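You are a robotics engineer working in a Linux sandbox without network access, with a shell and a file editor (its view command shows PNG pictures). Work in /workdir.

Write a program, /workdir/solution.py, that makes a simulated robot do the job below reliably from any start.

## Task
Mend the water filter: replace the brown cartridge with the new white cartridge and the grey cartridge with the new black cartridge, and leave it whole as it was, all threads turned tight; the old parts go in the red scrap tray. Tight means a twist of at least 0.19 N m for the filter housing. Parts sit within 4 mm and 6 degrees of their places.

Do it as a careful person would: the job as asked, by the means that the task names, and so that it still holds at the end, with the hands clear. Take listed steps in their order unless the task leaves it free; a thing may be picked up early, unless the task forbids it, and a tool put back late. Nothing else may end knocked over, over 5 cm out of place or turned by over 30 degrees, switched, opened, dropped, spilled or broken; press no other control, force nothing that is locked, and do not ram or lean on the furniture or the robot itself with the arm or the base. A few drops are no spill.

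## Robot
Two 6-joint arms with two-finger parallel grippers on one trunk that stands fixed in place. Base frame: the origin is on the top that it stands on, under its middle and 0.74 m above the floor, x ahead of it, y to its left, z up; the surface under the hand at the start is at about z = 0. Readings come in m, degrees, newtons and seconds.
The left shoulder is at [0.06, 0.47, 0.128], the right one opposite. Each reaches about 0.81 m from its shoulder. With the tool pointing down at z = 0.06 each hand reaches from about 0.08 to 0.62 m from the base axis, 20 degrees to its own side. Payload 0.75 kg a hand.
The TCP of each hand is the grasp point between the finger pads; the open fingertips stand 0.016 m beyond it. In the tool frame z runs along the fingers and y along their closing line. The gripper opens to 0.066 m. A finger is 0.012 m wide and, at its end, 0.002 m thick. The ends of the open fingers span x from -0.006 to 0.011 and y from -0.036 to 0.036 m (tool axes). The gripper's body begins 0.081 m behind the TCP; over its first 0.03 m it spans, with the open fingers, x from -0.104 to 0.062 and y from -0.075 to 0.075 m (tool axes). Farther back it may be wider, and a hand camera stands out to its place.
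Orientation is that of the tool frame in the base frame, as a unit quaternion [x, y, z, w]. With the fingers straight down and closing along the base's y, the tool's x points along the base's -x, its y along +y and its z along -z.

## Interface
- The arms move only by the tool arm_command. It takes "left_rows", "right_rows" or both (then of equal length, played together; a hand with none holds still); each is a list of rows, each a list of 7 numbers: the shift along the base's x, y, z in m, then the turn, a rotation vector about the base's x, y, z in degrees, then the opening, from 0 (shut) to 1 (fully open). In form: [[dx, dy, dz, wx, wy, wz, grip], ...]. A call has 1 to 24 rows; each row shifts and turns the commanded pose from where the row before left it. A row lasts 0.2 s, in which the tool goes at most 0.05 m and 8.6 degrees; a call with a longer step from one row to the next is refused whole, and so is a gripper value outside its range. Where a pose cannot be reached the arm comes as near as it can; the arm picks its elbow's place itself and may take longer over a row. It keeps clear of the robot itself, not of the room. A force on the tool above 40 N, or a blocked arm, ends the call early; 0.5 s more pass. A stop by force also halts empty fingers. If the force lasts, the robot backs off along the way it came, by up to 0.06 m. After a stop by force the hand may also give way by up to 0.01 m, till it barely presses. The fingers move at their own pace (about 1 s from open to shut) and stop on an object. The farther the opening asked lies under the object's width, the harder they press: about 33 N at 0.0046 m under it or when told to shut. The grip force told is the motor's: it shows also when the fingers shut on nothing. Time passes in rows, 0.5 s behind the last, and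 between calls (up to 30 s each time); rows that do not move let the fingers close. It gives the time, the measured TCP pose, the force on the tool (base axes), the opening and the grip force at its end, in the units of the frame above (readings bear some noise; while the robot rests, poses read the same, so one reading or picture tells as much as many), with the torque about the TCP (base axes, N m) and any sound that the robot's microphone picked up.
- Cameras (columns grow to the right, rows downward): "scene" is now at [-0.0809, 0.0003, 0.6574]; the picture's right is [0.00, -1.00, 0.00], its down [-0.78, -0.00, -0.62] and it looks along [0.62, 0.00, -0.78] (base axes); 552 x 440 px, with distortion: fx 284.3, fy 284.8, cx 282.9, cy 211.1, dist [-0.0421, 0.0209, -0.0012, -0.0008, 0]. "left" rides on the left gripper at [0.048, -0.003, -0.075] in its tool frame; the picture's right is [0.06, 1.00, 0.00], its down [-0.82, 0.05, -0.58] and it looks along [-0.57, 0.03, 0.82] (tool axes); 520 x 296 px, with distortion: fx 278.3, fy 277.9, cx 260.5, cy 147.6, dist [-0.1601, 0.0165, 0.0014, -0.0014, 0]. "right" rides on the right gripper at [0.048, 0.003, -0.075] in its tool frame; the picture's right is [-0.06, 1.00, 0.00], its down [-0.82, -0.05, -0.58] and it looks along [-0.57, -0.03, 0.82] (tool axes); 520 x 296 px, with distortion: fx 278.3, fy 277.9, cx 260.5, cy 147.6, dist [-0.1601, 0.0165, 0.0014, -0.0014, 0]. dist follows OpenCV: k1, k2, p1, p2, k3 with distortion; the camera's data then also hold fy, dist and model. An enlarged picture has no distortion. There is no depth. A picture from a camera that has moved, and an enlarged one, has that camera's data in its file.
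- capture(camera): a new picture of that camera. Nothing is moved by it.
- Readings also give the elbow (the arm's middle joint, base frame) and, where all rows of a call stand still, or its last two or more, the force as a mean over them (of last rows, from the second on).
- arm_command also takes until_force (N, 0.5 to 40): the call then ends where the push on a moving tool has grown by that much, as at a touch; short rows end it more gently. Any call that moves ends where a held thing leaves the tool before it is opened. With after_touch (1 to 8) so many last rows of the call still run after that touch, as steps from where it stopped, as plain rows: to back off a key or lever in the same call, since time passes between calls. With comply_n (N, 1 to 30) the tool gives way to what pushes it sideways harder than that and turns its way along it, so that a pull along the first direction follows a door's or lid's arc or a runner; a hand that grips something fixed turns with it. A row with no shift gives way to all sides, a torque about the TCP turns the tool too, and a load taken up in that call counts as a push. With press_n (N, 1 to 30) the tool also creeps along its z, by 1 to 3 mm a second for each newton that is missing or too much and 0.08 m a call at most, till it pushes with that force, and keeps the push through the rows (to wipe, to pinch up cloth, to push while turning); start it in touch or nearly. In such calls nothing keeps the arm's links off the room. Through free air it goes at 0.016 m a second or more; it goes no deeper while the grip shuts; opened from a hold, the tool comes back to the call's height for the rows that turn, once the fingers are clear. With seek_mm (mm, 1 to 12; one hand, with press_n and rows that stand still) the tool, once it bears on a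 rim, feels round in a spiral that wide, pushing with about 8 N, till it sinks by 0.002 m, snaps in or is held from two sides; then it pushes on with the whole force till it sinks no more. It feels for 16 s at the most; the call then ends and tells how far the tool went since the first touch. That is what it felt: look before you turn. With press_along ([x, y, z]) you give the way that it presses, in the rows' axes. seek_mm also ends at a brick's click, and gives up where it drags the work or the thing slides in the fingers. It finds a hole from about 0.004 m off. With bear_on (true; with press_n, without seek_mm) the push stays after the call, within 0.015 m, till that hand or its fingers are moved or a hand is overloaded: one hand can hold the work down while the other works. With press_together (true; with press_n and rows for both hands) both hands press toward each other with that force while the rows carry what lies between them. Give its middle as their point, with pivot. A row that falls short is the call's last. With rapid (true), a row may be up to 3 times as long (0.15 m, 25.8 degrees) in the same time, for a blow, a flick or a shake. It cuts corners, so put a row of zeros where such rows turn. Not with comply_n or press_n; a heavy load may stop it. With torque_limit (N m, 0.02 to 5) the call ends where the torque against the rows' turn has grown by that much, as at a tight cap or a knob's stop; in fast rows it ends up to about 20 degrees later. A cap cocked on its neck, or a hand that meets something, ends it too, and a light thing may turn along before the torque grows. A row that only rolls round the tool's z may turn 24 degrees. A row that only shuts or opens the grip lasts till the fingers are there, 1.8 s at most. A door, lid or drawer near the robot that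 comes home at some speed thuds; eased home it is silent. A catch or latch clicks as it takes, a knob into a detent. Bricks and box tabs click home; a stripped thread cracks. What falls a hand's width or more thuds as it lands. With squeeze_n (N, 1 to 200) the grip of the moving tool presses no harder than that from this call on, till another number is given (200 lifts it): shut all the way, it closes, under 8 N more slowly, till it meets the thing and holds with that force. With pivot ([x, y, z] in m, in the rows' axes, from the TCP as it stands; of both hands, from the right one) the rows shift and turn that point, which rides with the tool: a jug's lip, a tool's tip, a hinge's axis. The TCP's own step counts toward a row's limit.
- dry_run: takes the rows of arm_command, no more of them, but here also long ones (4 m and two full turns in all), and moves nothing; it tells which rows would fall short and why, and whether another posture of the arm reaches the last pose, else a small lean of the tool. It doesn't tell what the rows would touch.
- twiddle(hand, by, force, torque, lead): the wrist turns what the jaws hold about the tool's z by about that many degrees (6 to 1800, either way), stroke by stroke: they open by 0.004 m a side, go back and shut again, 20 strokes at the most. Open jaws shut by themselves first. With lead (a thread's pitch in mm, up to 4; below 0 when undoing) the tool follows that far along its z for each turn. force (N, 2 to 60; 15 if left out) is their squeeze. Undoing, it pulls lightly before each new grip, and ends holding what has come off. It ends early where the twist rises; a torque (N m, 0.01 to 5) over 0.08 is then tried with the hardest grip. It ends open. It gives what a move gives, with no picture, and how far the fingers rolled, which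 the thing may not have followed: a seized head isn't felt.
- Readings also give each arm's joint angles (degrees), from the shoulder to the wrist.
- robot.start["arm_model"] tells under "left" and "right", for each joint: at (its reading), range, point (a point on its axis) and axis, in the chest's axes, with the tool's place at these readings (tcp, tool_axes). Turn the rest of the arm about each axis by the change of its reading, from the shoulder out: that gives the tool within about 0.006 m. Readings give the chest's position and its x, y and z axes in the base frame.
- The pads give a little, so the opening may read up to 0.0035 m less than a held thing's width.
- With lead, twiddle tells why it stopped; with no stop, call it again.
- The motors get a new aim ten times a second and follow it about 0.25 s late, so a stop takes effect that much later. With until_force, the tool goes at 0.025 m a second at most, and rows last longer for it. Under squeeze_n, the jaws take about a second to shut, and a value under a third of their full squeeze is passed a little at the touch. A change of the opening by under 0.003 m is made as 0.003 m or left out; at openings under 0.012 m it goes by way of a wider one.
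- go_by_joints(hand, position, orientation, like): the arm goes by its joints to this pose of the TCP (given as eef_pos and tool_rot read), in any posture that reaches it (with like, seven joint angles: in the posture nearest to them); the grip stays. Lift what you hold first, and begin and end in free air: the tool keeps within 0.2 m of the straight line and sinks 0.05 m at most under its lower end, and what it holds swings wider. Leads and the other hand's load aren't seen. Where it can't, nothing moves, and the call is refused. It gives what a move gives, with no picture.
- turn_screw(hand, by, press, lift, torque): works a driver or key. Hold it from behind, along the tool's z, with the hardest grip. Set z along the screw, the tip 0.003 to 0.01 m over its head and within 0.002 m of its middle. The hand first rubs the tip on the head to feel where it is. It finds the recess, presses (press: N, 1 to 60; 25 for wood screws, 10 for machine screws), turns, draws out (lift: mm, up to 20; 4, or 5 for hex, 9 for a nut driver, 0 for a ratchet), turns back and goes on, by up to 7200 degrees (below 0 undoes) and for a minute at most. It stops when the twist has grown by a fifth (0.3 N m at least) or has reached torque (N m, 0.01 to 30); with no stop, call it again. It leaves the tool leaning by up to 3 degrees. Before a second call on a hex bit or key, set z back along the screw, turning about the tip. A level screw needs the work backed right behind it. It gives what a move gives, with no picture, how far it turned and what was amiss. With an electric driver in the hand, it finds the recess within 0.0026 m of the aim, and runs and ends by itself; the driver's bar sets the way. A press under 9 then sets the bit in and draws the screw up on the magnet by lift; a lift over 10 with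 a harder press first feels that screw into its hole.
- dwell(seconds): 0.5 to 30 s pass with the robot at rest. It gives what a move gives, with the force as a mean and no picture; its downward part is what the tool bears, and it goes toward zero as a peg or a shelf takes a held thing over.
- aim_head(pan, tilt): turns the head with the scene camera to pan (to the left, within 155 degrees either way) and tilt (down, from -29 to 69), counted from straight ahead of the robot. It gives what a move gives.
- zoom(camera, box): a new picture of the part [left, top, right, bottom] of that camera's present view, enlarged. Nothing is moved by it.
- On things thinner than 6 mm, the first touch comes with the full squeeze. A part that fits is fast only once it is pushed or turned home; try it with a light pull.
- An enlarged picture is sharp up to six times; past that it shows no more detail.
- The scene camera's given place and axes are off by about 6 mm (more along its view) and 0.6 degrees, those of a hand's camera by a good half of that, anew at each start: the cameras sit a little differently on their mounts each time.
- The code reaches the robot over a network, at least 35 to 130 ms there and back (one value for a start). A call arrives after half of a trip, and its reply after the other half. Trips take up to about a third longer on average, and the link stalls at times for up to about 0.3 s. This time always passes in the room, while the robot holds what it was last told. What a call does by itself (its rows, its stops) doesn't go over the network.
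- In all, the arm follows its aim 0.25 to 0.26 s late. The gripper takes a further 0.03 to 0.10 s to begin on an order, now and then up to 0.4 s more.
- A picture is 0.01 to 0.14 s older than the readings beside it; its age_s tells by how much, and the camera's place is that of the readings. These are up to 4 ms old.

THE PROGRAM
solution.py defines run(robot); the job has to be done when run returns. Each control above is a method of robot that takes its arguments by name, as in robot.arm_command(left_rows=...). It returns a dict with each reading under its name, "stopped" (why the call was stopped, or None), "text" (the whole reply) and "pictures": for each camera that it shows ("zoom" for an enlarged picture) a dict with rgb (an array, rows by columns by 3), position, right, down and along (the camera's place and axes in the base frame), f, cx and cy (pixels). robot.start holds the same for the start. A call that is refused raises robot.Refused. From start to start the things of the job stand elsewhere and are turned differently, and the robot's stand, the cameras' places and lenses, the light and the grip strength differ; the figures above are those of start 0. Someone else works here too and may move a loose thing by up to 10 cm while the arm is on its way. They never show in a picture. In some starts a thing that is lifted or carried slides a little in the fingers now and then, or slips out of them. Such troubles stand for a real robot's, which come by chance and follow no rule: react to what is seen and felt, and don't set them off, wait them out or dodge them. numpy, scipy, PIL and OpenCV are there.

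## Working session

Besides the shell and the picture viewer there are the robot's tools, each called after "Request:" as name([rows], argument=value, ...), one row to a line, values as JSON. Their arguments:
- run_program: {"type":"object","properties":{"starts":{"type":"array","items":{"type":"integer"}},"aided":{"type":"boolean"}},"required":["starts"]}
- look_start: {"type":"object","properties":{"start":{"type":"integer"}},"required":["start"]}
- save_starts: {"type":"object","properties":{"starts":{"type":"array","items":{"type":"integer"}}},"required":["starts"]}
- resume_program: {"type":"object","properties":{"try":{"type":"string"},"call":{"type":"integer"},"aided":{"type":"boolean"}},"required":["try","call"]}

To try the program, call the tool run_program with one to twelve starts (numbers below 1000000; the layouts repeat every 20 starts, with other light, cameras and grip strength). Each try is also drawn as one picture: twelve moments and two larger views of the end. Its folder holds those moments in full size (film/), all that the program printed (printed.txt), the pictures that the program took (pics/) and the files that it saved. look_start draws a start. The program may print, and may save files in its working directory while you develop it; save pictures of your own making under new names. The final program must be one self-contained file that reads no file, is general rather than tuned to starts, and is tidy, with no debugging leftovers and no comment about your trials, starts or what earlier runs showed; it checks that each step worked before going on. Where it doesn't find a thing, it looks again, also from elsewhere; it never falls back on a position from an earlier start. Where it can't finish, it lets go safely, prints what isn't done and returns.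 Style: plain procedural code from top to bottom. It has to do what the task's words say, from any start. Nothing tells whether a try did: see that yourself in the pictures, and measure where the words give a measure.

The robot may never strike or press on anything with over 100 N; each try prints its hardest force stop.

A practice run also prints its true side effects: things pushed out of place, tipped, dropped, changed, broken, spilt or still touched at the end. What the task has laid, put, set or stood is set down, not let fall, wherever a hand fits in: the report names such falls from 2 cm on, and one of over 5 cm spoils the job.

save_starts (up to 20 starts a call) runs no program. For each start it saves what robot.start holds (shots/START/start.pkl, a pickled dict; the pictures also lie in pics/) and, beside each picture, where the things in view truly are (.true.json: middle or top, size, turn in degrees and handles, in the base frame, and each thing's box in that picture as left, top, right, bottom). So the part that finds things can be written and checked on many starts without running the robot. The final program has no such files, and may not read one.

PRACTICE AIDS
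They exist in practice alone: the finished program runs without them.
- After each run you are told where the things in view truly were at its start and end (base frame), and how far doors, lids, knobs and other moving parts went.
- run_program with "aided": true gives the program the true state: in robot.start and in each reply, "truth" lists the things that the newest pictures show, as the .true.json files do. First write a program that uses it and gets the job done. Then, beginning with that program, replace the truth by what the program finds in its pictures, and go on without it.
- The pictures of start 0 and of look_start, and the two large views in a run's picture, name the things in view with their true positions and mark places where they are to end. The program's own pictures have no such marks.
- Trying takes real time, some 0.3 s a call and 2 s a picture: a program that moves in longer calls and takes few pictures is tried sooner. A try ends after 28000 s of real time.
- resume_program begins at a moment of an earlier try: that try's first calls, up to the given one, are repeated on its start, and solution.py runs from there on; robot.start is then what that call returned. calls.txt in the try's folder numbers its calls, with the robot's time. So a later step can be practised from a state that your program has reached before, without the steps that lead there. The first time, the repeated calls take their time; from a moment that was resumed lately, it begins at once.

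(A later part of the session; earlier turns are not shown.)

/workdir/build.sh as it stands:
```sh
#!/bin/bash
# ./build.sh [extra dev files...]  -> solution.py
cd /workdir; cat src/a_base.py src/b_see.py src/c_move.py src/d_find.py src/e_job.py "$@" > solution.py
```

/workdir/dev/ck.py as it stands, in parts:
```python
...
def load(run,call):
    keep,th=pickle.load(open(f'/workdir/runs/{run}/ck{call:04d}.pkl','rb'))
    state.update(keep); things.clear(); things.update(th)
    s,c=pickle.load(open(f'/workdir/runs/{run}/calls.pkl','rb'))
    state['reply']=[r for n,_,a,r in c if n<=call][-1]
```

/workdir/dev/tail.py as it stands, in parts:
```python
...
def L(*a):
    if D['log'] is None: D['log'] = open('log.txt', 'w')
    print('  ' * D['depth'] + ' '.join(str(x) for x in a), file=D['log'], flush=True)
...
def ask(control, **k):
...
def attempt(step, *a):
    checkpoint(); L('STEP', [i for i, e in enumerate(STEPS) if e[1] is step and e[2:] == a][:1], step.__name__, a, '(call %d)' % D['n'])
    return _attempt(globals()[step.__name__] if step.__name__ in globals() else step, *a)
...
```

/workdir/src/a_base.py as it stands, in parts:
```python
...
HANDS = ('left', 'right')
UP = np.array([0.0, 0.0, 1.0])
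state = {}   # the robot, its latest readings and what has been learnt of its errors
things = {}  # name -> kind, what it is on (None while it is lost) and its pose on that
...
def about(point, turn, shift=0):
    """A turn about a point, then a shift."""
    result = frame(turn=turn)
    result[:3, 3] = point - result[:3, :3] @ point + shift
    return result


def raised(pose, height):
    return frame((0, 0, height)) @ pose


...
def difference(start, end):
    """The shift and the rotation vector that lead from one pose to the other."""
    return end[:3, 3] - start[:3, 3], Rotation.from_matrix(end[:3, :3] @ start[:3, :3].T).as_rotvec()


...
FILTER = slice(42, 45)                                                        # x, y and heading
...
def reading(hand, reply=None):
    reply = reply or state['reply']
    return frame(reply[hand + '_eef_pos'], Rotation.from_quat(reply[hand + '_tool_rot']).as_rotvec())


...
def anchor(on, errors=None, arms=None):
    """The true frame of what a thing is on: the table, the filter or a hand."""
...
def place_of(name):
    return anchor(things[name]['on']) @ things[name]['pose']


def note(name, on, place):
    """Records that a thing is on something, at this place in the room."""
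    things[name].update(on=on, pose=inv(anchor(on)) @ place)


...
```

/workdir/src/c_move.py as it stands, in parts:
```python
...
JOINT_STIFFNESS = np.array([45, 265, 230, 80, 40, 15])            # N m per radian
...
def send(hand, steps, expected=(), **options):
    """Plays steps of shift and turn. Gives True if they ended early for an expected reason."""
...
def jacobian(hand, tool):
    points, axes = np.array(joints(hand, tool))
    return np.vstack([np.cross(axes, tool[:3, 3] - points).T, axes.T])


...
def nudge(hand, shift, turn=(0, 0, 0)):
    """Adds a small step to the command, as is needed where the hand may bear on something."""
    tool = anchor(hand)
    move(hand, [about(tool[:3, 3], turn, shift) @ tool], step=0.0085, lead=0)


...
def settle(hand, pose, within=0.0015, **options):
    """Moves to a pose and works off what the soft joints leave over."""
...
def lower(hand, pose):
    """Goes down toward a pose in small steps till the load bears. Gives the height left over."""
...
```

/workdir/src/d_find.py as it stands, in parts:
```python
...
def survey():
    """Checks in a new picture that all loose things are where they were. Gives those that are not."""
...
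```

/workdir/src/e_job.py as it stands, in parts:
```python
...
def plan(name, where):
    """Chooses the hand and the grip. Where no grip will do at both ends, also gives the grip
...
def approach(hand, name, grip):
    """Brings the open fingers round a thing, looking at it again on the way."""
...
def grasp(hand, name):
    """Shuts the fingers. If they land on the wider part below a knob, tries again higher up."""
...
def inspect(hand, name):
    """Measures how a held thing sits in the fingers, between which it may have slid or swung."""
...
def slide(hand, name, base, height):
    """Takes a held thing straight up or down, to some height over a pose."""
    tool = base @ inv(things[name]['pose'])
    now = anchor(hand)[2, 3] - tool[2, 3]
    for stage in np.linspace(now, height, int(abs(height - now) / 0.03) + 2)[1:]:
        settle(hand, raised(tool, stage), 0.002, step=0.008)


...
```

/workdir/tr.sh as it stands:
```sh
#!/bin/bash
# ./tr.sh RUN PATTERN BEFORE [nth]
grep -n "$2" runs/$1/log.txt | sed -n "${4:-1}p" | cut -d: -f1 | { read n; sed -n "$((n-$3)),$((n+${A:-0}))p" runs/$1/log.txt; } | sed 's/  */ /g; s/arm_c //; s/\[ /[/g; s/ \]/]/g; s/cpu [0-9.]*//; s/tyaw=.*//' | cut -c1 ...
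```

```bash
cd /workdir && cat > dev/aimtrack.py <<'E'
import pickle, sys, numpy as np
exec(open('/workdir/src/a_base.py').read()); exec(open('/workdir/src/c_move.py').read())
np.set_printoptions(precision=1, suppress=True, linewidth=200)
def track(run):
    start, calls = pickle.load(open(f'/workdir/runs/{run}/calls.pkl','rb'))
    state['shoulder'] = {h: np.add(start['chest position'], start['arm_model'][h]['point'][1]) for h in HANDS}
    aim = {h: reading(h, start) for h in HANDS}
    out=[]
    for n, c, k, r in calls:
        if c!='arm_command': continue
        h = 'left' if 'left_rows' in k else 'right'
        for row in k[h+'_rows']:
            aim[h] = about(aim[h][:3,3], np.radians(row[3:6]), np.array(row[:3])) @ aim[h]
        if r['stopped']: aim[h] = reading(h, r)
        T = reading(h, r); J = jacobian(h, T)
        s, t = difference(T, aim[h]); dq = np.linalg.solve(J, np.r_[s,t])
        W = -np.linalg.solve(J.T, JOINT_STIFFNESS*dq)
        out.append((n,h,s,t,dq,W,np.array(r[h+'_wrist_force']),np.array(r[h+'_ft_torque']),r['stopped'],k))
    return out
if __name__=='__main__':
    o = track(sys.argv[1]); a,b,st = map(int, sys.argv[2:5])
    for n,h,s,t,dq,W,F,Tq,stop,k in [x for x in o if a<=x[0]<=b][::st]:
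        print(n,h[0],'off',s*1000,np.degrees(t),'dq',dq*1000,'spring',W[:3],'read',F,(stop or '')[:20], 'press' if 'press_n' in k else '')
E
python3 dev/aimtrack.py 029_start34 0 880 25; python3 dev/aimtrack.py 029_start34 845 872 1
```

```text
1 l off [ 1.6  0.3 -3.4] [0.5 0.  0.2] dq [ -8.2  -0.2  12.2  10.2 -13.6  -7.1] spring [ 6.2  3.3 14.7] read [-4.4 -1.4 -7.5]  
61 l off [ 1.5 -1.  19.7] [-2.2 -2.4  0.8] dq [ -5.9 -31.4  -4.6  18.9 -23.7 -13.3] spring [ 19.6 -23.3   1.7] read [-1.   1.3 -6.7]  
95 l off [ 2.5 -3.8 -1.6] [-0.5 -1.9  0.2] dq [ -6.5 -15.   25.6  16.3 -42.2  16.8] spring [ 92.9 -43.5  61. ] read [-15.    6.7  -8.3]  
145 l off [ 1.3 -9.1 -1.1] [-1.   0.4  0.6] dq [ -1.3  27.1 -40.8 -15.9   3.5 -12.3] spring [-52.3  82.4 -36.7] read [-6.9 13.3 -6.1]  
174 l off [ 0.1 -4.1 -1. ] [ 0.7 -0.2  0.2] dq [ -8.6  21.2 -31.   10.1  17.4 -12.1] spring [-40.8  64.4 -31.2] read [ 4.7 -4.8  3.2]  
203 l off [ 2.8 -0.2 -1.3] [-0.3 -1.   0.5] dq [ -2.5  -5.   12.4  16.9 -17.7  -7.1] spring [  6.5 -10.9  17.8] read [ 1.1 -7.1  6.2]  
237 r off [-3.1 -0.9 12.7] [ 1.6 -1.8  0.7] dq [  8.  -42.6  25.3  -8.9 -23.7  -4.8] spring [50.7 71.9 25.5] read [  0.2   1.7 -13.6]  
267 r off [ 1.   1.9 -4.8] [-0.3  0.9  0.1] dq [ -3.4  18.6 -13.2   9.2   8.   -4.9] spring [-23.1 -33.6 -13.6] read [3.1 5.6 5.9]  
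294 r off [-1.3  1.3  4.3] [ 0.2 -1.6 -0.4] dq [ 15.3 -10.9   4.6 -28.2 -12.1  23.7] spring [12.7 10.4  5.5] read [4.5 7.7 3.9]  
324 r off [ 4.2  4.3 -4.7] [-0.8 -0.6 -0.5] dq [ 15.3  20.2 -10.1 -29.5 -11.9  35.8] spring [-22.1 -15.1   2. ] read [-11.9  -5.    1.9]  
353 r off [-1.1  2.3  9.3] [ 1.3 -1.7 -0. ] dq [  9.5 -24.   18.4 -17.9 -29.2   6.1] spring [44.7 80.4 32.7] read [ 6.9 11.9  5.3]  
387 l off [ 4.2 -6.8 -8.4] [ 0.7 -1.  -0.1] dq [ -1.7  38.6 -19.5  21.1 -10.2  -8. ] spring [-6.5 47.7  6.2] read [-0.3  0.1  6.3]  
420 l off [ 3.6 -4.9  0.6] [-0.  -1.2  0.2] dq [ -6.9  13.6 -23.2  18.7  -2.4 -11.6] spring [-24.2  38.5 -12.9] read [ 4.1 -5.9  2.6]  
454 r off [ 0.3  4.1 -3.9] [-0.2 -1.6  0.1] dq [ 19.8   0.9  12.3 -22.9 -28.4  20.4] spring [10.   6.1 12.6] read [3.8 2.3 3.8]  
484 l off [ 3.1 -4.3 -4. ] [ 0.  -2.2  0.5] dq [-26.3   3.3  11.   31.8 -52.9 -29.6] spring [11.5  6.6 12.1] read [ 5.5 -4.3 -0.1]  
515 l off [ 2.8 -5.1 11.2] [-1.1 -1.8  0.4] dq [ -7.2   7.9 -44.9  23.4   4.3 -13. ] spring [-59.  115.9 -54.5] read [-5.   8.6 -7.4]  
552 l off [ 4.6 -5.2 -6.3] [-0.4 -1.2  0.5] dq [ -3.9  20.2  12.   24.2 -44.7 -17.1] spring [ 3.6 18.7 18.8] read [ 0.4 -4.5 -0.6]  
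586 l off [ 3.  -4.5  6. ] [-0.8 -1.8  0.2] dq [ -8.9  -1.1 -12.1  22.9 -16.6 -13.7] spring [-4.2 11.6 -6.8] read [ 4.4 -4.5  0. ]  
617 l off [ 2.3 -4.7 -7.6] [-0.4  0.9 -0. ] dq [  5.6  22.1 -11.5 -17.7  -8.    2.9] spring [-28.6  42.9 -17.4] read [-7.3 12.1 -5.2]  
647 l off [ 0.1 -4.5  5.9] [-1.6 -0.1  0.5] dq [  0.6  -3.1 -14.5 -13.6  -7.   -9.9] spring [-11.1  17.  -11.8] read [  6.3 -10.5   1.3]  
674 l off [-0.   0.1 -0. ] [-0. -0. -1.] dq [ 0.1 -0.6  1.   0.1 -0.5 17.6] spring [ 1.  -2.4  1. ] read [-3.8  7.1 -4.4]  
707 r off [-0.6 -2.3  0.6] [ 0.4 -1.3 -0.1] dq [  5.  -20.1  22.4 -13.5 -22.1   4.6] spring [23.2 22.9 33.5] read [5.5 8.4 8.3]  
740 r off [ 2.4  4.  -4.1] [-1.  -0.5 -0.2] dq [  8.   24.8 -21.  -20.2   9.9  13.2] spring [-20.5 -39.8 -11.5] read [-1.2 -1.8  0.8]  
773 r off [ 0.8  6.5 -2.4] [ 1.6 -1.5  1.2] dq [  8.6  -8.6  21.7  -5.1 -51.7 -10.3] spring [26.4 38.3 26.9] read [ -7.4 -13.3  -7.9]  
801 r off [ 1.4  6.1 -7.1] [ 1.5 -1.4  1.1] dq [  7.4  -6.6  34.5  -6.1 -63.6  -9.6] spring [35.7 52.5 37.7] read [ -9.1 -13.2  -7.1]  
832 l off [ 2.8 -3.8 -3. ] [ 0.7 -0.6 -0.8] dq [-10.2  16.3 -13.9  13.9  -2.9   7.4] spring [-23.3  17.  -14.6] read [-9.   5.8 -7.3]  
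863 l off [ -5.8   7.5 -48.4] [ 7.5  3.6 -1.6] dq [-5.3 65.8 15.2 25.1 65.4  1.8] spring [-29.4  42.2   3.4] read [  8.9 -14.5  19.2]  
845 l off [-0.6 -0.1 18.7] [-1.3 -1.2 -0.6] dq [ -0.8 -10.4 -39.4   1.6  22.    3.6] spring [-30.5  42.2 -41.3] read [ 0.4  0.5 -5.9]  
846 l off [-1.2  0.5 16.2] [-1.4 -1.3 -0.9] dq [ -0.7 -18.5 -17.7  -1.1   7.8  13.7] spring [ -4.4   5.  -15.1] read [ 10.1 -12.7   3.7]  
847 l off [ 0.8 -1.3  9.2] [-0.8 -0.9 -0.6] dq [ -0.2  -3.4 -20.7   0.8   5.9   9.5] spring [-16.1  22.2 -19.2] read [-1.3  0.8 -3.6]  
850 l off [ 1.7 -2.3 -0.4] [-0.  -0.4 -0.5] dq [ -0.4  10.7 -15.3   1.5   3.    9. ] spring [-20.2  28.2 -15.4] read [ 3.  -4.   3.1]  
851 l off [ 1.4 -1.6 -1. ] [ 0.1 -0.4 -0.7] dq [  0.2   9.5 -12.    0.9   3.8  12.2] spring [-16.5  22.6 -11.5] read [ 2.8 -2.8  3.6]  
852 l off [ 1.2 -1.9  1.9] [-0.1 -0.6 -0.8] dq [ -0.6   7.2 -17.1   2.3   6.5  12.5] spring [-19.   26.2 -15. ] read [ 3.4 -4.5  3.1]  
853 l off [ 0.8 -1.8  2.7] [-0.2 -0.7 -0.9] dq [ -1.5   4.7 -15.3   2.9   5.3  14.1] spring [-15.8  21.7 -12.9] read [ 4.3 -5.6  3. ]  
854 l off [ 0.7 -2.2  3.3] [-0.3 -0.6 -0.5] dq [ -2.1   3.2 -14.2   2.8   2.1   7.7] spring [-13.4  19.1 -11.4] read [ 3.8 -5.9  3. ]  
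855 l off [ 0.1 -1.9  2.1] [-0.4 -0.6 -0.4] dq [-2.6  0.3 -5.5  1.8 -4.3  6.6] spring [-4.2  6.3 -3.6] read [ 4.7 -5.1  6.2]  
856 l off [-0.4 -1.6 -0.5] [-0.1 -0.5 -0.5] dq [-3.1  2.  -0.9  1.7 -4.9  9. ] spring [-1.4  2.4  0.1] read [ 7.3 -7.7  9.8]  
857 l off [-0.3 -1.6 -3.4] [ 0.5 -0.3 -0.8] dq [-3.6 10.  -7.1  4.9  4.1  9.5] spring [-11.4  16.6  -5.8] read [ 7.3 -8.  11. ]  
858 l off [-0.6 -1.6 -5.4] [ 1.   0.1 -0.9] dq [ -3.5  17.6 -15.1   5.5  16.4   8.7] spring [-22.9  32.2 -13.2] read [ 8.6 -7.6 12. ]  
859 l off [ -1.2  -0.5 -11.4] [ 1.9  0.6 -1. ] dq [ -3.5  24.7 -11.4   7.5  22.9   8.6] spring [-24.4  34.3 -11.2] read [ 9.1 -8.6 13.9]  
860 l off [ -2.1   1.  -19.3] [ 3.1  1.1 -1.2] dq [-4.6 34.2 -6.9 13.2 32.2  6.5] spring [-26.6  38.   -9. ] read [  8.9 -11.5  16.2]  
861 l off [ -3.3   3.  -28.7] [ 4.5  1.9 -1.4] dq [-4.8 44.2  0.7 16.5 42.1  6.3] spring [-27.1  38.7  -4.6] read [ 12.4 -17.2  20.3]  
862 l off [ -4.1   4.5 -35.8] [ 5.6  2.5 -1.5] dq [-4.7 52.4  5.7 18.9 50.2  6.3] spring [-28.4  40.4  -1.8] read [  9.5 -13.5  20.2]  
863 l off [ -5.8   7.5 -48.4] [ 7.5  3.6 -1.6] dq [-5.3 65.8 15.2 25.1 65.4  1.8] spring [-29.4  42.2   3.4] read [  8.9 -14.5  19.2]  
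866 l off [ -1.4  -0.8 -10.7] [ 1.9  0.5 -0.9] dq [ -5.4  24.6 -13.7  11.7  23.5   3.7] spring [-25.7  37.2 -13.1] read [ 1.  -1.3 -1.4]  
867 l off [ 0.7 -3.3 -5.9] [ 0.9  0.  -1.1] dq [ -2.6  24.7 -23.4   3.   15.8  14.3] spring [-33.4  46.4 -18.3] read [-3.   6.9 -0.8]  
868 l off [ 1.8  1.8 15.7] [-1.  -1.4 -0.5] dq [  3.2 -15.7 -23.7   6.2  13.9   8.3] spring [-10.3  12.8 -20.9] read [-0.4 -0.3 -4.8]  
869 l off [ 1.2  1.6 14.4] [-1.2 -1.5 -0.3] dq [  2.3 -18.8 -13.3   4.4   2.4   8.8] spring [  0.8  -1.5 -10.4] read [ 1.2 -2.2 -3.2]  
870 l off [ 2.9  0.3 -7.5] [-0.2  1.2 -0.1] dq [-0.  12.4 16.5 -0.6 -8.4  1.1] spring [-0.6 -0.1 14.6] read [-5.5 -1.4 -7. ]  
871 l off [ 2.9 -0.6 -7.6] [-0.2  1.2 -0.3] dq [-4.  11.9 17.3 -0.5 -8.7  1.2] spring [ 0.2  0.7 15.7] read [-0.2  0.9 -1.7]  
```

```bash
cd /workdir && cat > dev/stiff2.py <<'E'
exec(open('/workdir/dev/aimtrack.py').read().split("if __name__")[0])
import glob, os
X=[];Y=[]
for run in sorted(glob.glob('runs/029_*')):
    run=os.path.basename(run)
    o=track(run); start, calls = pickle.load(open(f'/workdir/runs/{run}/calls.pkl','rb'))
    R={n:r for n,c,k,r in calls}
    offs=np.array([x[2] for x in o]); 
    print(run,'off pct',np.percentile(norm(offs,axis=1)*1000,[50,90,99]), 'last', offs[-1]*1000, np.degrees(o[-1][3]))
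    for a,b in zip(o,o[1:]):
        if a[1]!=b[1] or a[8] or b[8] or 'press_n' in b[9]: continue
        h=a[1]; Ta,Tb=reading(h,R[a[0]]),reading(h,R[b[0]])
        s,t=difference(Ta,Tb)
        if norm(s)<0.0012 and norm(t)<0.02 and norm(b[2]-a[2])>0.004 and R[b[0]][h+'_opening']<0.05 and b[2][2]<-0.008 and a[2][2]<0:
            J=jacobian(h,Tb); X.append(b[4]-a[4]); Y.append(-J.T@np.r_[b[6]-a[6],b[7]-a[7]])
X=np.array(X);Y=np.array(Y);print(len(X))
np.set_printoptions(precision=3)
for j in range(6):
    k=X[:,j]@Y[:,j]/(X[:,j]@X[:,j]); print(j,'K %.1f'%k,'rms x %.4f'%X[:,j].std(),'res %.2f'%(Y[:,j]-k*X[:,j]).std())
E
python3 dev/stiff2.py
```

```text
029_start22 off pct [ 6.2 15.2 25.6] last [-1.5  0.3 -3.4] [ 0.4 -0.8 -0.2]
029_start25 off pct [ 8.2 16.2 26.1] last [ 1.6  0.1 -9.2] [ 0.3  0.8 -0.3]
029_start26 off pct [ 7.7 14.5 23. ] last [ -4.4   9.6 -34.3] [-3.1  6.1  0.8]
029_start28 off pct [ 7.7 18.4 29.7] last [-1.1 -1.5 -7.2] [-1.6 -1.4 -0.7]
029_start30 off pct [ 6.9 16.7 26.2] last [-1.3 -1.5 -6.6] [-0.4  0.3 -0.1]
029_start31 off pct [ 7.7 14.4 21.4] last [ 1.6 -1.1 -5. ] [-0.6  0.7 -1.1]
029_start34 off pct [ 8.5 14.3 24.1] last [ 2.9 -0.6 -7.6] [-0.2  1.2 -0.3]
029_start35 off pct [ 7.3 17.2 24.8] last [-1.2 -0.6 -3.9] [ 0.1 -0.3 -0.7]
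029_start36 off pct [ 7.1 17.7 24.4] last [ 2.4  3.  -6.3] [-0.4  0.5 -0.6]
029_start37 off pct [ 5.3 13.6 16.9] last [-1.9  0.   3.3] [-0.7 -1.2  0.2]
029_start38 off pct [ 7.5 24.6 28.5] last [-0.3 -0.3 -2.8] [-0.5  0.3  0.1]
029_start39 off pct [ 8.2 17.5 27.9] last [ 1.3  1.  -9.6] [ 0.4  0.5 -0.4]
60
0 K 98.1 rms x 0.0010 res 0.48
1 K 255.7 rms x 0.0113 res 1.89
2 K 397.3 rms x 0.0074 res 2.97
3 K 77.1 rms x 0.0048 res 0.23
4 K 139.1 rms x 0.0102 res 1.62
5 K 2.5 rms x 0.0036 res 0.06
```

```bash
cd /workdir && python3 dev/aimtrack.py 029_start26 922 945 1 | cut -c1-150 | sed 's/dq.*read/read/'; grep -E "^ *#93[1-9] " runs/029_start26/log.txt | cut -c1-330 | sed 's/  */ /g' | tail -5
```

```text
922 l off [-1.6  3.6 11.4] [-1.  -0.6 -0.1] read [ 4.8 -6.4  2. ]  
923 l off [-1.9  4.5 10.1] [-0.5 -0.8 -0.2] read [  7.2 -10.3   4.4]  
924 l off [-1.5  4.3  9.8] [-0.5 -1.  -0.1] read [  7.  -10.6   3.9]  
925 l off [-1.8  4.7  8.3] [-0.5 -1.1  0. ] read [ 6.8 -9.4  3.9]  
926 l off [-2.4  4.  10.9] [-0.7 -1.2 -0.1] read [  8.3 -11.7   3.2]  
927 l off [-2.8  3.4  9.8] [-0.6 -1.1 -0.3] read [  9.4 -12.6   7.6]  
928 l off [-2.7  2.9  7. ] [-0.3 -0.9 -0.4] read [  8.7 -13.    8.4]  
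929 l off [-2.6  2.9  4.4] [ 0.2 -0.5 -0.5] read [  9.6 -11.5   9.6]  
930 l off [-2.4  2.9  1.5] [ 0.6 -0.4 -0.6] read [  8.5 -12.2  10.7]  
931 l off [-2.6  3.4 -0.6] [ 1.  -0.2 -0.6] read [ 5.6 -6.5  6.5]  
932 l off [ -4.2   6.6 -14.7] [ 3.2  1.2 -0.8] read [ 12.7 -18.5  18. ]  
933 l off [ -4.1   6.6 -14.6] [ 3.2  1.2 -0.8] read [  8.8 -14.   12. ]  
934 l off [ -6.   10.2 -28.8] [ 5.6  2.5 -1. ] read [ 17.2 -23.4  26.6]  
937 l off [-0.4  6.9  6.8] [ 0.9 -1.  -0.6] read [-5.1  3.4 -9.9]  
938 l off [ -7.1  11.8 -10.7] [ 4.   1.4 -0.7] read [ 1.6 -2.9 -2.5]  
939 l off [ -9.1  14.3 -15.3] [ 4.   1.7 -0.8] read [-1.2 -0.8 -6.5]  
940 l off [-10.9  14.4 -22.1] [ 4.7  2.  -0.8] read [  8.5 -11.2   7.2]  
941 l off [-11.5  14.1 -24. ] [ 5.1  2.1 -0.9] read [ 8.1 -9.1  6.3]  
942 l off [ -4.1  11.5 -34. ] [-2.7  6.3  1.3] read [-5.5 -0.5 -8.6]  
943 l off [ -4.4   9.6 -34.3] [-3.1  6.1  0.8] read [-5.1  1.  -8.8]  
 #933 arm_c l t=1302.2 n=1 d [0. 0. 0.] [0. 0. 0.] p [0.3276 0.0376 0.2153] F [8.8, -14.0, 12.0] T [-0.22, -0.21, 0.06] o 0.0154 
 #934 arm_c l t=1303.0 n=1 d [ -1.7 3.5 -15.1] [ 2.3 1.3 -0.2] p [0.3278 0.0375 0.2144] F [17.2, -23.4, 26.6] T [0.23, 0.27, -0.16] o 0.0154 ['heard: snap']
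 #937 arm_c l t=1305.1 n=1 d [ 5.2 -10.4 44.7] [-6.7 -3.9 0.6] p [0.3274 0.0303 0.2235] F [-5.1, 3.4, -9.9] T [0.47, 0.03, -0.03] o 0.0161 ['heard: pop']
 #938 arm_c l t=1306.1 n=1 d [0. 0. 0.] [0. 0. 0.] p [0.3341 0.0254 0.241 ] F [1.6, -2.9, -2.5] T [0.26, 0.16, -0.03] o 0.0356 
 #939 arm_c l t=1307.9 n=6 d [-4. 22.8 54.2] [-0.9 -0.6 -0.2] p [0.3321 0.0458 0.2998] F [-1.2, -0.8, -6.5] T [-0.16, -0.18, 0.08] o 0.0356 
```

```bash
cd /workdir && cat > dev/exp_press.py <<'E'

def work(first):
    attempt(get_ready)
    things['cover']['on'] = 'socket'
    survey(); state['bare view'] = state['views']['scene']
    option, onward = plan('cover', 'seat')
    hand, name = option['hand'], 'cover'
    goal = anchor('filter') @ state['seat'][name]
    note(name, 'socket', option['pose']); approach(hand, name, option['grip']); grasp(hand, name); note(name, hand, place_of(name))
    print('hand', hand, 'filter', state['errors'][FILTER].round(3), 'tool z', anchor(hand)[:3, 2].round(2))
    F = lambda: np.array(state['reply'][hand + '_wrist_force'])
    for method in 'ZPMZPB':
        L('METHOD', method)
        z0 = reading(hand)[2, 3]; state['heard'] = ''
        pulls = []
        for i in range(16):
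            nudge(hand, 0.005 * UP); pulls.append(F()[2])
            if reading(hand)[2, 3] > z0 + 0.006: break
        print(' pull', state['heard'], 'steps', i + 1, 'min Fz', min(pulls))
        inspect(hand, name); slide(hand, name, goal, 0.02); inspect(hand, name)
        settle(hand, raised(goal, 0.02) @ inv(things[name]['pose']))
        state['heard'] = ''
        left = lower(hand, goal @ inv(things[name]['pose']))
        T0 = reading(hand); trace = []; total = np.zeros(6)
        for i in range(25 if method != 'P' else 7):
            if 'snap' in state['heard']: break
            J = jacobian(hand, reading(hand)); b = J @ (-J[2] / JOINT_STIFFNESS); b = b / abs(b[2]) * 0.003
            z = np.r_[0, 0, -0.002, 0, 0, 0]
            if method == 'P':
                stop = send(hand, [np.zeros(6)] * 12, expected=['limit', 'snap'], press_n=min(8 + 4 * i, 30), press_along=[0, 0, -1])
            else:
                step = {'Z': z, 'B': b, 'M': (z + b) / 2}[method]; total += step
                stop = send(hand, [step], expected=['limit'])
            trace.append(F())
            if stop: print('  STOP', state['reply']['stopped'][:80]); total[:] = 0; break
        s, t = difference(T0, reading(hand))
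        print(method, 'left %.1f' % (left * 1000), state['heard'], 'n', len(trace), 'total', (total[2] * 1000).round(), 'last F', [f.tolist() for f in trace[-2:]], 'max', max([norm(f) for f in trace] + [0]).round(1) if trace else 0, 'moved', (s * 1000).round(1), np.degrees(t).round(1))
        state['heard'] = ''
        send(hand, [-total]); ask('dwell', seconds=0.5)
        print('   after', F(), state['heard'])
        state['lag'][hand] = np.zeros(6)
E
./build.sh dev/tail.py dev/exp_press.py
```

```text
(no output)
```

Request:
run_program(starts=[22,26,34,39], aided=true)

```text
start 22: the program ran to its end; ended at 246 s after 257 calls; force stops 0; side effects: wf cover is still touched; picture: runs/030_start22/film.png
truly, at the start (base frame, m): white cartridge middle [0.114, 0.023, 0.06], turned 35.0 degrees; black cartridge middle [0.216, -0.071, 0.06], turned 1.0 degrees; filter housing middle [0.33, -0.04, 0.115], turned -90.0 degrees; filter housing middle [0.33, -0.18, 0.115], turned -90.0 degrees; white filter cover middle [0.33, -0.11, 0.176], turned -90.0 degrees; brown cartridge middle [0.33, -0.04, 0.096], turned -90.0 degrees; grey cartridge middle [0.33, -0.18, 0.096], turned -90.0 degrees; red scrap tray top [0.27, -0.42, 0.004], turned -90.0 degrees; red scrap tray middle [0.27, -0.42, 0.02], turned -90.0 degrees; leaflet middle [0.539, 0.241, 0.133], turned -89.0 degrees
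truly, at the end (base frame, m): white cartridge middle [0.114, 0.023, 0.06], turned 35.0 degrees; black cartridge middle [0.216, -0.071, 0.06], turned 1.0 degrees; filter housing middle [0.33, -0.04, 0.115], turned -90.0 degrees; filter housing middle [0.33, -0.18, 0.115], turned -90.0 degrees; white filter cover middle [0.33, -0.11, 0.176], turned -90.0 degrees; brown cartridge middle [0.33, -0.04, 0.096], turned -90.0 degrees; grey cartridge middle [0.33, -0.18, 0.096], turned -90.0 degrees; red scrap tray top [0.27, -0.42, 0.004], turned -90.0 degrees; red scrap tray middle [0.27, -0.42, 0.02], turned -90.0 degrees; leaflet middle [0.539, 0.241, 0.133], turned -89.0 degrees
hand right filter [ 0.329 -0.112 -0.004] tool z [-0.    0.17 -0.99]
 pull heard: pop steps 4 min Fz -18.7
Z left 0.9 heard: snap n 10 total -20.0 last F [[8.2, 7.2, 22.2], [8.6, 8.8, 21.4]] max 24.7 moved [ 0.1 -0.3 -1.3] [ 2.1 -1.5  0.1]
   after [ -1.6  -0.8 -11.7] 
 pull heard: pop steps 4 min Fz -22.5
P left 0.9 heard: snap n 4 total 0.0 last F [[6.9, 5.6, 20.3], [5.3, 3.5, 25.3]] max 26.1 moved [-0.2 -0.6 -1.2] [ 1.8 -1.4 -0. ]
   after [ 4.2  2.4 24.8] 
 pull heard: pop steps 8 min Fz -24.4
M left 1.2 heard: snap n 11 total -27.0 last F [[10.2, 13.6, 21.3], [11.7, 16.0, 25.0]] max 31.9 moved [-0.3  0.  -1.4] [ 1.2 -1.   0.4]
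   after [ -2.5  -2.4 -15.1] 
 pull heard: pop steps 3 min Fz -27.0
Z left 0.9 heard: snap n 11 total -22.0 last F [[8.1, 9.4, 23.0], [6.8, 6.9, 23.9]] max 26.1 moved [-0.8 -0.9 -1.7] [ 2.2 -2.  -0.2]
   after [ -2.9  -2.7 -11.1] 
 pull heard: pop steps 4 min Fz -23.8
P left 0.8 heard: snap n 4 total 0.0 last F [[6.6, 6.7, 21.0], [5.9, 5.8, 24.1]] max 25.5 moved [-0.1 -0.5 -1.4] [ 2.4 -1.7 -0.1]
   after [ 6.1  5.2 23.8] 
 pull heard: pop steps 8 min Fz -25.7
B left 0.3 heard: snap n 6 total -18.0 last F [[11.2, 12.7, 22.8], [13.1, 15.0, 17.9]] max 28.4 moved [-0.2 -0.4 -0.6] [ 0.5 -0.6 -0.4]
   after [-0.1 -3.3 -3.3] 
calls 257 clock 246.2 cpu 30

start 26: the program ran to its end; ended at 239 s after 247 calls; force stops 0; side effects: wf cover is still touched; picture: runs/030_start26/film.png
truly, at the start (base frame, m): white cartridge middle [0.195, 0.315, 0.06], turned 78.0 degrees; black cartridge middle [0.075, 0.184, 0.06], turned 107.0 degrees; filter housing middle [0.33, 0.11, 0.115], turned -90.0 degrees; filter housing middle [0.33, -0.03, 0.115], turned -90.0 degrees; white filter cover middle [0.33, 0.04, 0.176], turned -90.0 degrees; brown cartridge middle [0.33, 0.11, 0.096], turned -90.0 degrees; grey cartridge middle [0.33, -0.03, 0.096], turned -90.0 degrees; red scrap tray top [0.27, -0.27, 0.004], turned -90.0 degrees; red scrap tray middle [0.27, -0.27, 0.02], turned -90.0 degrees; leaflet middle [0.542, 0.298, 0.133], turned -95.0 degrees
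truly, at the end (base frame, m): white cartridge middle [0.195, 0.315, 0.06], turned 78.0 degrees; black cartridge middle [0.075, 0.184, 0.06], turned 107.0 degrees; filter housing middle [0.33, 0.11, 0.115], turned -90.0 degrees; filter housing middle [0.33, -0.03, 0.115], turned -90.0 degrees; white filter cover middle [0.33, 0.04, 0.176], turned -90.0 degrees; brown cartridge middle [0.33, 0.11, 0.096], turned -90.0 degrees; grey cartridge middle [0.33, -0.03, 0.096], turned -90.0 degrees; red scrap tray top [0.27, -0.27, 0.004], turned -90.0 degrees; leaflet middle [0.542, 0.298, 0.133], turned -95.0 degrees; red scrap tray middle [0.27, -0.27, 0.02], turned -90.0 degrees
hand left filter [0.33  0.041 0.009] tool z [ 0.   -0.41 -0.91]
 pull heard: pop steps 3 min Fz -15.7
Z left 2.1 heard: snap n 13 total -26.0 last F [[7.1, -7.1, 18.4], [5.8, -4.0, 20.0]] max 21.3 moved [-0.4  1.2 -1.7] [-2.5 -1.6  0.4]
   after [ -2.7   1.5 -14.2] 
 pull heard: pop steps 4 min Fz -26.4
P left 1.3 heard: snap n 3 total 0.0 last F [[6.1, -7.0, 16.8], [6.1, -4.1, 20.8]] max 22.1 moved [ 0.2  1.2 -1.2] [-2.4 -1.2  0.4]
   after [ 4.4 -2.8 19.8] 
 pull heard: pop steps 9 min Fz -25.7
M left 0.8 heard: snap n 7 total -18.0 last F [[-0.7, 2.4, 12.2], [6.4, -5.1, 21.6]] max 23.1 moved [-0.4  1.  -1. ] [-0.8 -0.4  0. ]
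   after [-5.1  8.2 -0.9] 
 pull heard: pop steps 6 min Fz -24.2
Z left 2.7 heard: snap n 14 total -28.0 last F [[6.4, -6.1, 18.8], [6.5, -5.8, 18.9]] max 21.9 moved [-0.3  0.8 -2.6] [-2.5 -1.6  0.4]
   after [ -3.6   3.4 -14.4] 
 pull heard: pop steps 4 min Fz -23.0
P left 1.5 heard: snap n 3 total 0.0 last F [[7.7, -7.6, 15.8], [6.8, -4.0, 20.1]] max 21.6 moved [-0.1  1.  -1.2] [-1.7 -1.1  0.1]
   after [ 5.3 -3.4 18.9] 
 pull heard: pop steps 9 min Fz -25.2
B left 1.0 heard: snap n 7 total -21.0 last F [[5.4, -6.8, 16.4], [7.1, -11.7, 13.8]] max 22.1 moved [-0.4  0.2 -1.1] [-0.2 -0.  -0.2]
   after [-4.8  4.7 -4.2] 
calls 247 clock 238.8 cpu 31

start 34: the program ran to its end; ended at 258 s after 274 calls; force stops 0; side effects: wf cover is still touched; picture: runs/030_start34/film.png
truly, at the start (base frame, m): white cartridge middle [0.118, 0.106, 0.06], turned 173.0 degrees; black cartridge middle [0.232, 0.189, 0.06], turned -108.0 degrees; filter housing middle [0.33, 0.06, 0.115], turned -90.0 degrees; filter housing middle [0.33, -0.08, 0.115], turned -90.0 degrees; white filter cover middle [0.33, -0.01, 0.176], turned -90.0 degrees; brown cartridge middle [0.33, 0.06, 0.096], turned -90.0 degrees; grey cartridge middle [0.33, -0.08, 0.096], turned -90.0 degrees; red scrap tray top [0.27, -0.32, 0.004], turned -90.0 degrees; red scrap tray middle [0.27, -0.32, 0.02], turned -90.0 degrees
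truly, at the end (base frame, m): white cartridge middle [0.118, 0.106, 0.06], turned 173.0 degrees; black cartridge middle [0.232, 0.189, 0.06], turned -108.0 degrees; filter housing middle [0.33, 0.06, 0.115], turned -90.0 degrees; filter housing middle [0.33, -0.08, 0.115], turned -90.0 degrees; white filter cover middle [0.33, -0.01, 0.176], turned -90.0 degrees; brown cartridge middle [0.33, 0.06, 0.096], turned -90.0 degrees; grey cartridge middle [0.33, -0.08, 0.096], turned -90.0 degrees; red scrap tray top [0.27, -0.32, 0.004], turned -90.0 degrees; leaflet middle [0.553, 0.388, 0.133], turned -93.0 degrees; red scrap tray middle [0.27, -0.32, 0.02], turned -90.0 degrees
hand right filter [ 0.329 -0.01   0.004] tool z [-0.    0.49 -0.87]
 pull heard: pop steps 3 min Fz -18.7
Z left 2.5 heard: snap n 19 total -38.0 last F [[6.4, 7.9, 22.4], [7.5, 7.6, 22.9]] max 25.3 moved [-1.   0.3 -2.9] [ 3.9 -2.  -0.5]
   after [ -2.    1.6 -16.1] 
 pull heard: pop steps 4 min Fz -25.8
P left 0.5 heard: snap n 3 total 0.0 last F [[9.1, 10.5, 16.8], [7.6, 6.9, 22.1]] max 24.4 moved [ 0.  -0.3 -1.4] [ 2.  -1.1 -0.2]
   after [ 7.   7.6 20.6] 
 pull heard: pop steps 11 min Fz -26.9
M left 1.2 heard: snap n 9 total -22.0 last F [[9.2, 11.2, 21.7], [3.7, 4.4, 14.6]] max 26.1 moved [-0.1 -1.1 -1.3] [ 1.  -0.7  0.3]
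   after [-4.6 -4.6 -8. ] 
 pull heard: pop steps 7 min Fz -27.8
Z left 1.0 heard: snap n 13 total -26.0 last F [[5.7, 5.8, 24.3], [4.7, 4.2, 25.6]] max 26.4 moved [-0.5  0.  -1. ] [ 2.5 -1.3 -0.2]
   after [-3.9 -2.9 -8. ] 
 pull heard: pop steps 7 min Fz -29.6
P left 1.2 heard: snap n 4 total 0.0 last F [[8.4, 8.3, 20.2], [9.5, 9.3, 25.6]] max 28.8 moved [-0.5 -0.1 -2.4] [ 4.1 -1.9 -0.5]
   after [ 7.9  8.8 24.6] 
 pull heard: pop steps 12 min Fz -27.3
B left 1.5 heard: snap n 11 total -33.0 last F [[14.3, 22.0, 23.9], [11.3, 18.3, 20.1]] max 35.5 moved [ 0.  -0.3 -1.3] [ 0.4 -0.1  0.4]
   after [ 1.9  3.4 -1.2] 
calls 274 clock 258.4 cpu 31

start 39: the program ran to its end; ended at 278 s after 274 calls; force stops 0; side effects: wf cover is still touched; picture: runs/030_start39/film.png
truly, at the start (base frame, m): white cartridge middle [0.142, 0.119, 0.06], turned -34.0 degrees; black cartridge middle [0.314, 0.225, 0.06], turned 103.0 degrees; filter housing middle [0.33, 0.06, 0.115], turned -90.0 degrees; filter housing middle [0.33, -0.08, 0.115], turned -90.0 degrees; white filter cover middle [0.33, -0.01, 0.176], turned -90.0 degrees; brown cartridge middle [0.33, 0.06, 0.096], turned -90.0 degrees; grey cartridge middle [0.33, -0.08, 0.096], turned -90.0 degrees; red scrap tray top [0.27, -0.32, 0.004], turned -90.0 degrees; red scrap tray middle [0.27, -0.32, 0.02], turned -90.0 degrees; leaflet middle [0.568, 0.214, 0.133], turned -77.0 degrees
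truly, at the end (base frame, m): white cartridge middle [0.142, 0.119, 0.06], turned -34.0 degrees; black cartridge middle [0.314, 0.225, 0.06], turned 103.0 degrees; filter housing middle [0.33, 0.06, 0.115], turned -90.0 degrees; filter housing middle [0.33, -0.08, 0.115], turned -90.0 degrees; white filter cover middle [0.33, -0.011, 0.176], turned -90.0 degrees; brown cartridge middle [0.33, 0.06, 0.096], turned -90.0 degrees; grey cartridge middle [0.33, -0.08, 0.096], turned -90.0 degrees; red scrap tray top [0.27, -0.32, 0.004], turned -90.0 degrees; leaflet middle [0.568, 0.214, 0.133], turned -77.0 degrees; red scrap tray middle [0.27, -0.32, 0.02], turned -90.0 degrees
hand right filter [ 0.333 -0.006  0.013] tool z [-0.01  0.49 -0.87]
 pull heard: pop steps 6 min Fz -22.5
Z left 1.3 heard: snap n 9 total -18.0 last F [[6.0, 6.7, 20.4], [5.2, 6.4, 21.6]] max 23.1 moved [-0.1  0.  -1.5] [ 1.9 -0.7 -0.3]
   after [-1.3 -0.6 -4.3] 
 pull heard: pop steps 7 min Fz -26.6
P left 1.1 heard: snap n 3 total 0.0 last F [[8.2, 10.7, 16.2], [7.4, 9.8, 19.6]] max 23.1 moved [-1.2  0.3 -1.9] [ 3.4 -1.7 -0.2]
   after [ 6.7  8.3 19.5] 
 pull heard: pop steps 10 min Fz -27.1
M left 1.7 heard: snap n 12 total -30.0 last F [[12.0, 16.3, 18.7], [14.3, 18.1, 21.1]] max 31.3 moved [-0.6 -0.3 -2.5] [ 1.6 -0.9  0.1]
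   after [ -2.2  -1.4 -12.4] 
 pull heard: pop steps 4 min Fz -24.4
Z left 1.4 heard: snap n 18 total -36.0 last F [[6.7, 7.8, 21.3], [5.7, 7.6, 21.4]] max 24.0 moved [-0.5  0.5 -3. ] [ 3.3 -1.8 -0.3]
   after [ -2.    1.1 -16.2] 
 pull heard: pop steps 3 min Fz -25.1
P left 1.5 heard: snap n 4 total 0.0 last F [[7.5, 9.4, 21.6], [6.5, 6.1, 24.5]] max 26.1 moved [-1.   0.  -2.9] [ 3.8 -1.8 -0.4]
   after [ 5.8  5.8 24.4] 
 pull heard: pop steps 11 min Fz -24.8
B left 1.8 heard: snap n 10 total -30.0 last F [[17.7, 24.9, 20.8], [17.5, 24.7, 20.1]] max 37.0 moved [ 0.2 -1.  -2. ] [ 0.3 -0.1  0.4]
   after [ 1.8  3.6 -8.7] 
calls 274 clock 277.5 cpu 30
```

```bash
cd /workdir && grep -n -E "STEP|TROUBLE|< thread_height|> unscrew|torque grew" runs/029_start38/log.txt | sed 's/  */ /g; s/cpu [0-9.]*//; s/tyaw=.*//; s/stopped in row.*torque grew.*/TORQUE/' | cut -c1-150 | head -50
```

```text
1:STEP [0] get_ready () (call 0)
95:STEP [1] take_cover_off () (call 45)
256:STEP [2] bring ('left housing', 'table') (call 123)
267: > unscrew left housing (call 124)
272: < thread_height  0.04799734161315066 c=[0.3834 0.0055 0.115 ] tilt=0.2 ERR=[ 3.4 -4.5 -0. ] ttilt=0 
291: < thread_height  0.04804009963579599 c=[0.3833 0.0054 0.115 ] tilt=0.1 ERR=[ 3.3 -4.6 0. ] ttilt=0 
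301: < thread_height  0.0491140533741411 c=[0.3832 0.0056 0.1161] tilt=0.2 ERR=[ 3.2 -4.4 0.1] ttilt=0 
313: < thread_height  0.04970577140744609 c=[0.3832 0.0055 0.1167] tilt=0.2 ERR=[ 3.2 -4.5 0.7] ttilt=0 
329: < thread_height  0.05059183174895059 c=[0.383 0.0055 0.1176] tilt=0.1 ERR=[ 3. -4.5 0.6] ttilt=0 
346: < thread_height  0.051099182494981056 c=[0.3833 0.0055 0.1181] tilt=0.1 ERR=[ 3.3 -4.5 0.1] ttilt=0 
359: < thread_height  0.0518224885457916 c=[0.3831 0.0056 0.1188] tilt=0.1 ERR=[ 3.1 -4.4 -0.2] ttilt=0 
372: < thread_height  0.052759248891479475 c=[0.3829 0.0057 0.1198] tilt=0.1 ERR=[ 2.9 -4.3 0.8] ttilt=0 
388: < thread_height  0.05370162857936441 c=[0.3827 0.0057 0.1207] tilt=0.1 ERR=[ 2.7 -4.3 0.7] ttilt=0 
400: < thread_height  0.05472420674129326 c=[0.3823 0.0057 0.1217] tilt=0.3 ERR=[ 2.3 -4.3 0.7] ttilt=0 
411: < thread_height  0.055981984783188506 c=[0.3814 0.0056 0.123 ] tilt=0.5 ERR=[ 1.4 -4.4 1. ] ttilt=0 
424: < thread_height  0.05672525594981974 c=[0.3813 0.0056 0.1237] tilt=0.5 ERR=[ 1.3 -4.4 1.7] ttilt=0 
447: < thread_height  0.05734976636897591 c=[0.3815 0.0056 0.1243] tilt=0.4 ERR=[ 1.5 -4.4 1.3] ttilt=0 
465: < thread_height  0.05798031136542317 c=[0.3815 0.0056 0.125 ] tilt=0.6 ERR=[ 1.5 -4.4 1. ] ttilt=0 
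482: < thread_height  0.05919935051153206 c=[0.3807 0.0031 0.1261] tilt=2.3 ERR=[ 1.7 -3.9 1.1] ttilt=2 
501: < thread_height  0.058147125101629796 c=[0.3818 0.0056 0.1251] tilt=0.6 ERR=[ 1.8 -4.4 1.1] ttilt=0 
618:STEP [3] bring ('right housing', 'table') (call 329)
630: > unscrew right housing (call 330)
635: < thread_height  0.048284659815106594 c=[ 0.3816 -0.1342 0.1153] tilt=0.1 ERR=[ 1.6 -4.2 0.3] ttilt=0 
649: < thread_height  0.04828115837458483 c=[ 0.3816 -0.1342 0.1153] tilt=0.1 ERR=[ 1.6 -4.2 0.3] ttilt=0 
659: < thread_height  0.04963429314297923 c=[ 0.382 -0.1342 0.1166] tilt=0.2 ERR=[ 2. -4.2 -0.4] ttilt=0 
670: < thread_height  0.05153919696843763 c=[ 0.3817 -0.1341 0.1185] tilt=0.2 ERR=[ 1.7 -4.1 0.5] ttilt=0 
684: < thread_height  0.053806118841591664 c=[ 0.3807 -0.134 0.1208] tilt=0.1 ERR=[ 0.7 -4. 0.8] ttilt=0 
700: < thread_height  0.0558706405712535 c=[ 0.38 -0.1337 0.1229] tilt=0.4 ERR=[-0. -3.7 1.9] ttilt=0 
715: < thread_height  0.0573540872550592 c=[ 0.3798 -0.1339 0.1244] tilt=0.5 ERR=[-0.2 -3.9 1.4] ttilt=0 
760: ! pick TROUBLE stopped in row 2 (right hand): the force on the tool passed its limit at 40 N (the readings are from after the stop); the commande
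761:! bring TROUBLE stopped in row 2 (right hand): the force on the tool passed its limit at 40 N (the readings are from after the stop); the commande
```

```bash
cd /workdir && A=0 W=150 ./tr.sh 029_start25 "set_down TROUBLE" 12; A=0 W=150 ./tr.sh 029_start30 "set_down TROUBLE" 12
```

```text
 < inspect  c=[0.5214 -0.4826 0.0852] tilt=0.4 yaw=-30.0 ERR=[4.4 -3.6 1.2] ttilt=0 
 #87 r t=127.6 n=4 d [-2.2 4. -33.7] [0.4 0.3 0.] p [0.5209 -0.475 0.0949] F [2.8, -0.9, 3.2] T [0.02, 0.28, 0.13] o 0.0153 
 #88 r t=128.4 n=1 d [-3.2 0.3 8.2] [-0.4 -0.9 -0.1] p [0.5174 -0.4739 0.0907] F [10.5, -2.0, -1.8] T [-0.05, 0.1, 0.02] o 0.0153 
 #89 r t=129.3 n=1 d [-0.4 -0.6 2.] [-0.3 -0.3 -0.] p [0.516 -0.4739 0.0893] F [13.4, -3.0, -1.7] T [0.18, 0.2, 0.03] o 0.0153 
 #90 r t=130.1 n=1 d [2. -0.8 4.7] [-0.3 -0.6 0.] p [0.5161 -0.4741 0.0914] F [5.8, -1.2, -5.1] T [0.01, -0.02, -0.03] o 0.0153 
 > lower right (call 90)
 #91 r t=130.9 n=1 d [0.5 -0.3 -6.2] [-0.1 -0.1 0.] p [0.5185 -0.4747 0.0913] F [9.8, -3.2, 0.7] T [0.03, 0.23, 0.08] o 0.0153 
 #92 r t=131.7 n=1 d [-0.1 -0.1 -6.2] [-0. -0. -0.] p [0.518 -0.4744 0.0883] F [8.8, -2.3, -0.9] T [-0.05, 0.24, 0.14] o 0.0153 
 #93 r t=132.6 n=1 d [-0.7 -0.1 -5.2] [0.2 0.6 0.] p [0.5173 -0.4743 0.086] F [6.5, -2.4, 0.2] T [0.02, 0.25, 0.14] o 0.0153 
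 #94 r t=133.4 n=1 d [-0.3 -0.2 -4.4] [0.2 0.6 0.] p [0.5173 -0.4742 0.0857] F [1.0, 0.2, 1.2] T [-0.07, -0.08, -0.03] o 0.0153 
 #95 r t=134.2 n=1 d [-0.1 -0.1 -4.4] [-0. -0. -0.] p [0.5178 -0.4744 0.0845] F [1.8, -1.3, 2.8] T [0.01, 0.24, 0.13] o 0.0153 
 < lower  0.011904307452818966
 ! set_down TROUBLE something is under the cover
 #334 r t=548.0 n=1 d [-2.2 -3.8 9.9] [0.7 -1.3 -0.5] p [0.5467 -0.3038 0.1537] F [9.6, 5.9, 0.1] T [-0.03, 0.19, -0.08] o 0.0386 
 #335 r t=548.8 n=1 d [1.2 0.2 5.2] [-0.1 -0.5 0.2] p [0.5477 -0.305 0.1547] F [7.4, 4.4, -1.2] T [-0.01, 0.19, -0.13] o 0.0386 
 #336 r t=549.6 n=1 d [-0.8 0.3 2.2] [0.2 0.2 0.2] p [0.5477 -0.3051 0.1549] F [4.7, 1.6, -5.0] T [0.12, -0.13, 0.08] o 0.0386 
 #337 r t=550.5 n=1 d [-0.9 0.6 2.] [0.4 0.2 -0.1] p [0.5458 -0.3047 0.1552] F [2.0, 0.0, -6.8] T [0.01, -0.16, 0.09] o 0.0386 
 #338 r t=551.3 n=1 d [0.8 0.7 1.7] [-0. -0.4 0.2] p [0.5452 -0.3041 0.1567] F [3.5, 2.0, -4.6] T [-0.12, 0.14, -0.12] o 0.0386 
 > lower right (call 338)
 #339 r t=552.2 n=1 d [0.9 -0.4 -6.6] [-0.1 -0.2 -0.1] p [0.5479 -0.3033 0.1588] F [9.6, 5.2, 0.0] T [-0.04, 0.2, -0.11] o 0.0386 
 #340 r t=553.0 n=1 d [-0. -0.2 -7.3] [-0. -0. -0.] p [0.5474 -0.3039 0.1544] F [8.7, 4.1, 0.9] T [-0.06, 0.24, -0.12] o 0.0386 
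 #341 r t=553.9 n=1 d [-0.4 -0.5 -5.8] [-0.3 0.5 -0.1] p [0.5466 -0.3042 0.152] F [6.3, 2.5, 1.1] T [-0.03, 0.14, -0.1] o 0.0386 
 #342 r t=554.8 n=1 d [0.1 -0.4 -5.] [-0.3 0.5 -0.1] p [0.5468 -0.3047 0.1518] F [-0.1, 0.2, 0.5] T [0.16, -0.1, 0.05] o 0.0386 
 #343 r t=555.6 n=1 d [-0. -0.1 -4.9] [-0. -0. -0.] p [0.5469 -0.3052 0.1507] F [1.6, 0.1, 3.6] T [-0.06, 0.23, -0.15] o 0.0386 
 < lower  0.013745509461373345
 ! set_down TROUBLE something is under the right housing
```

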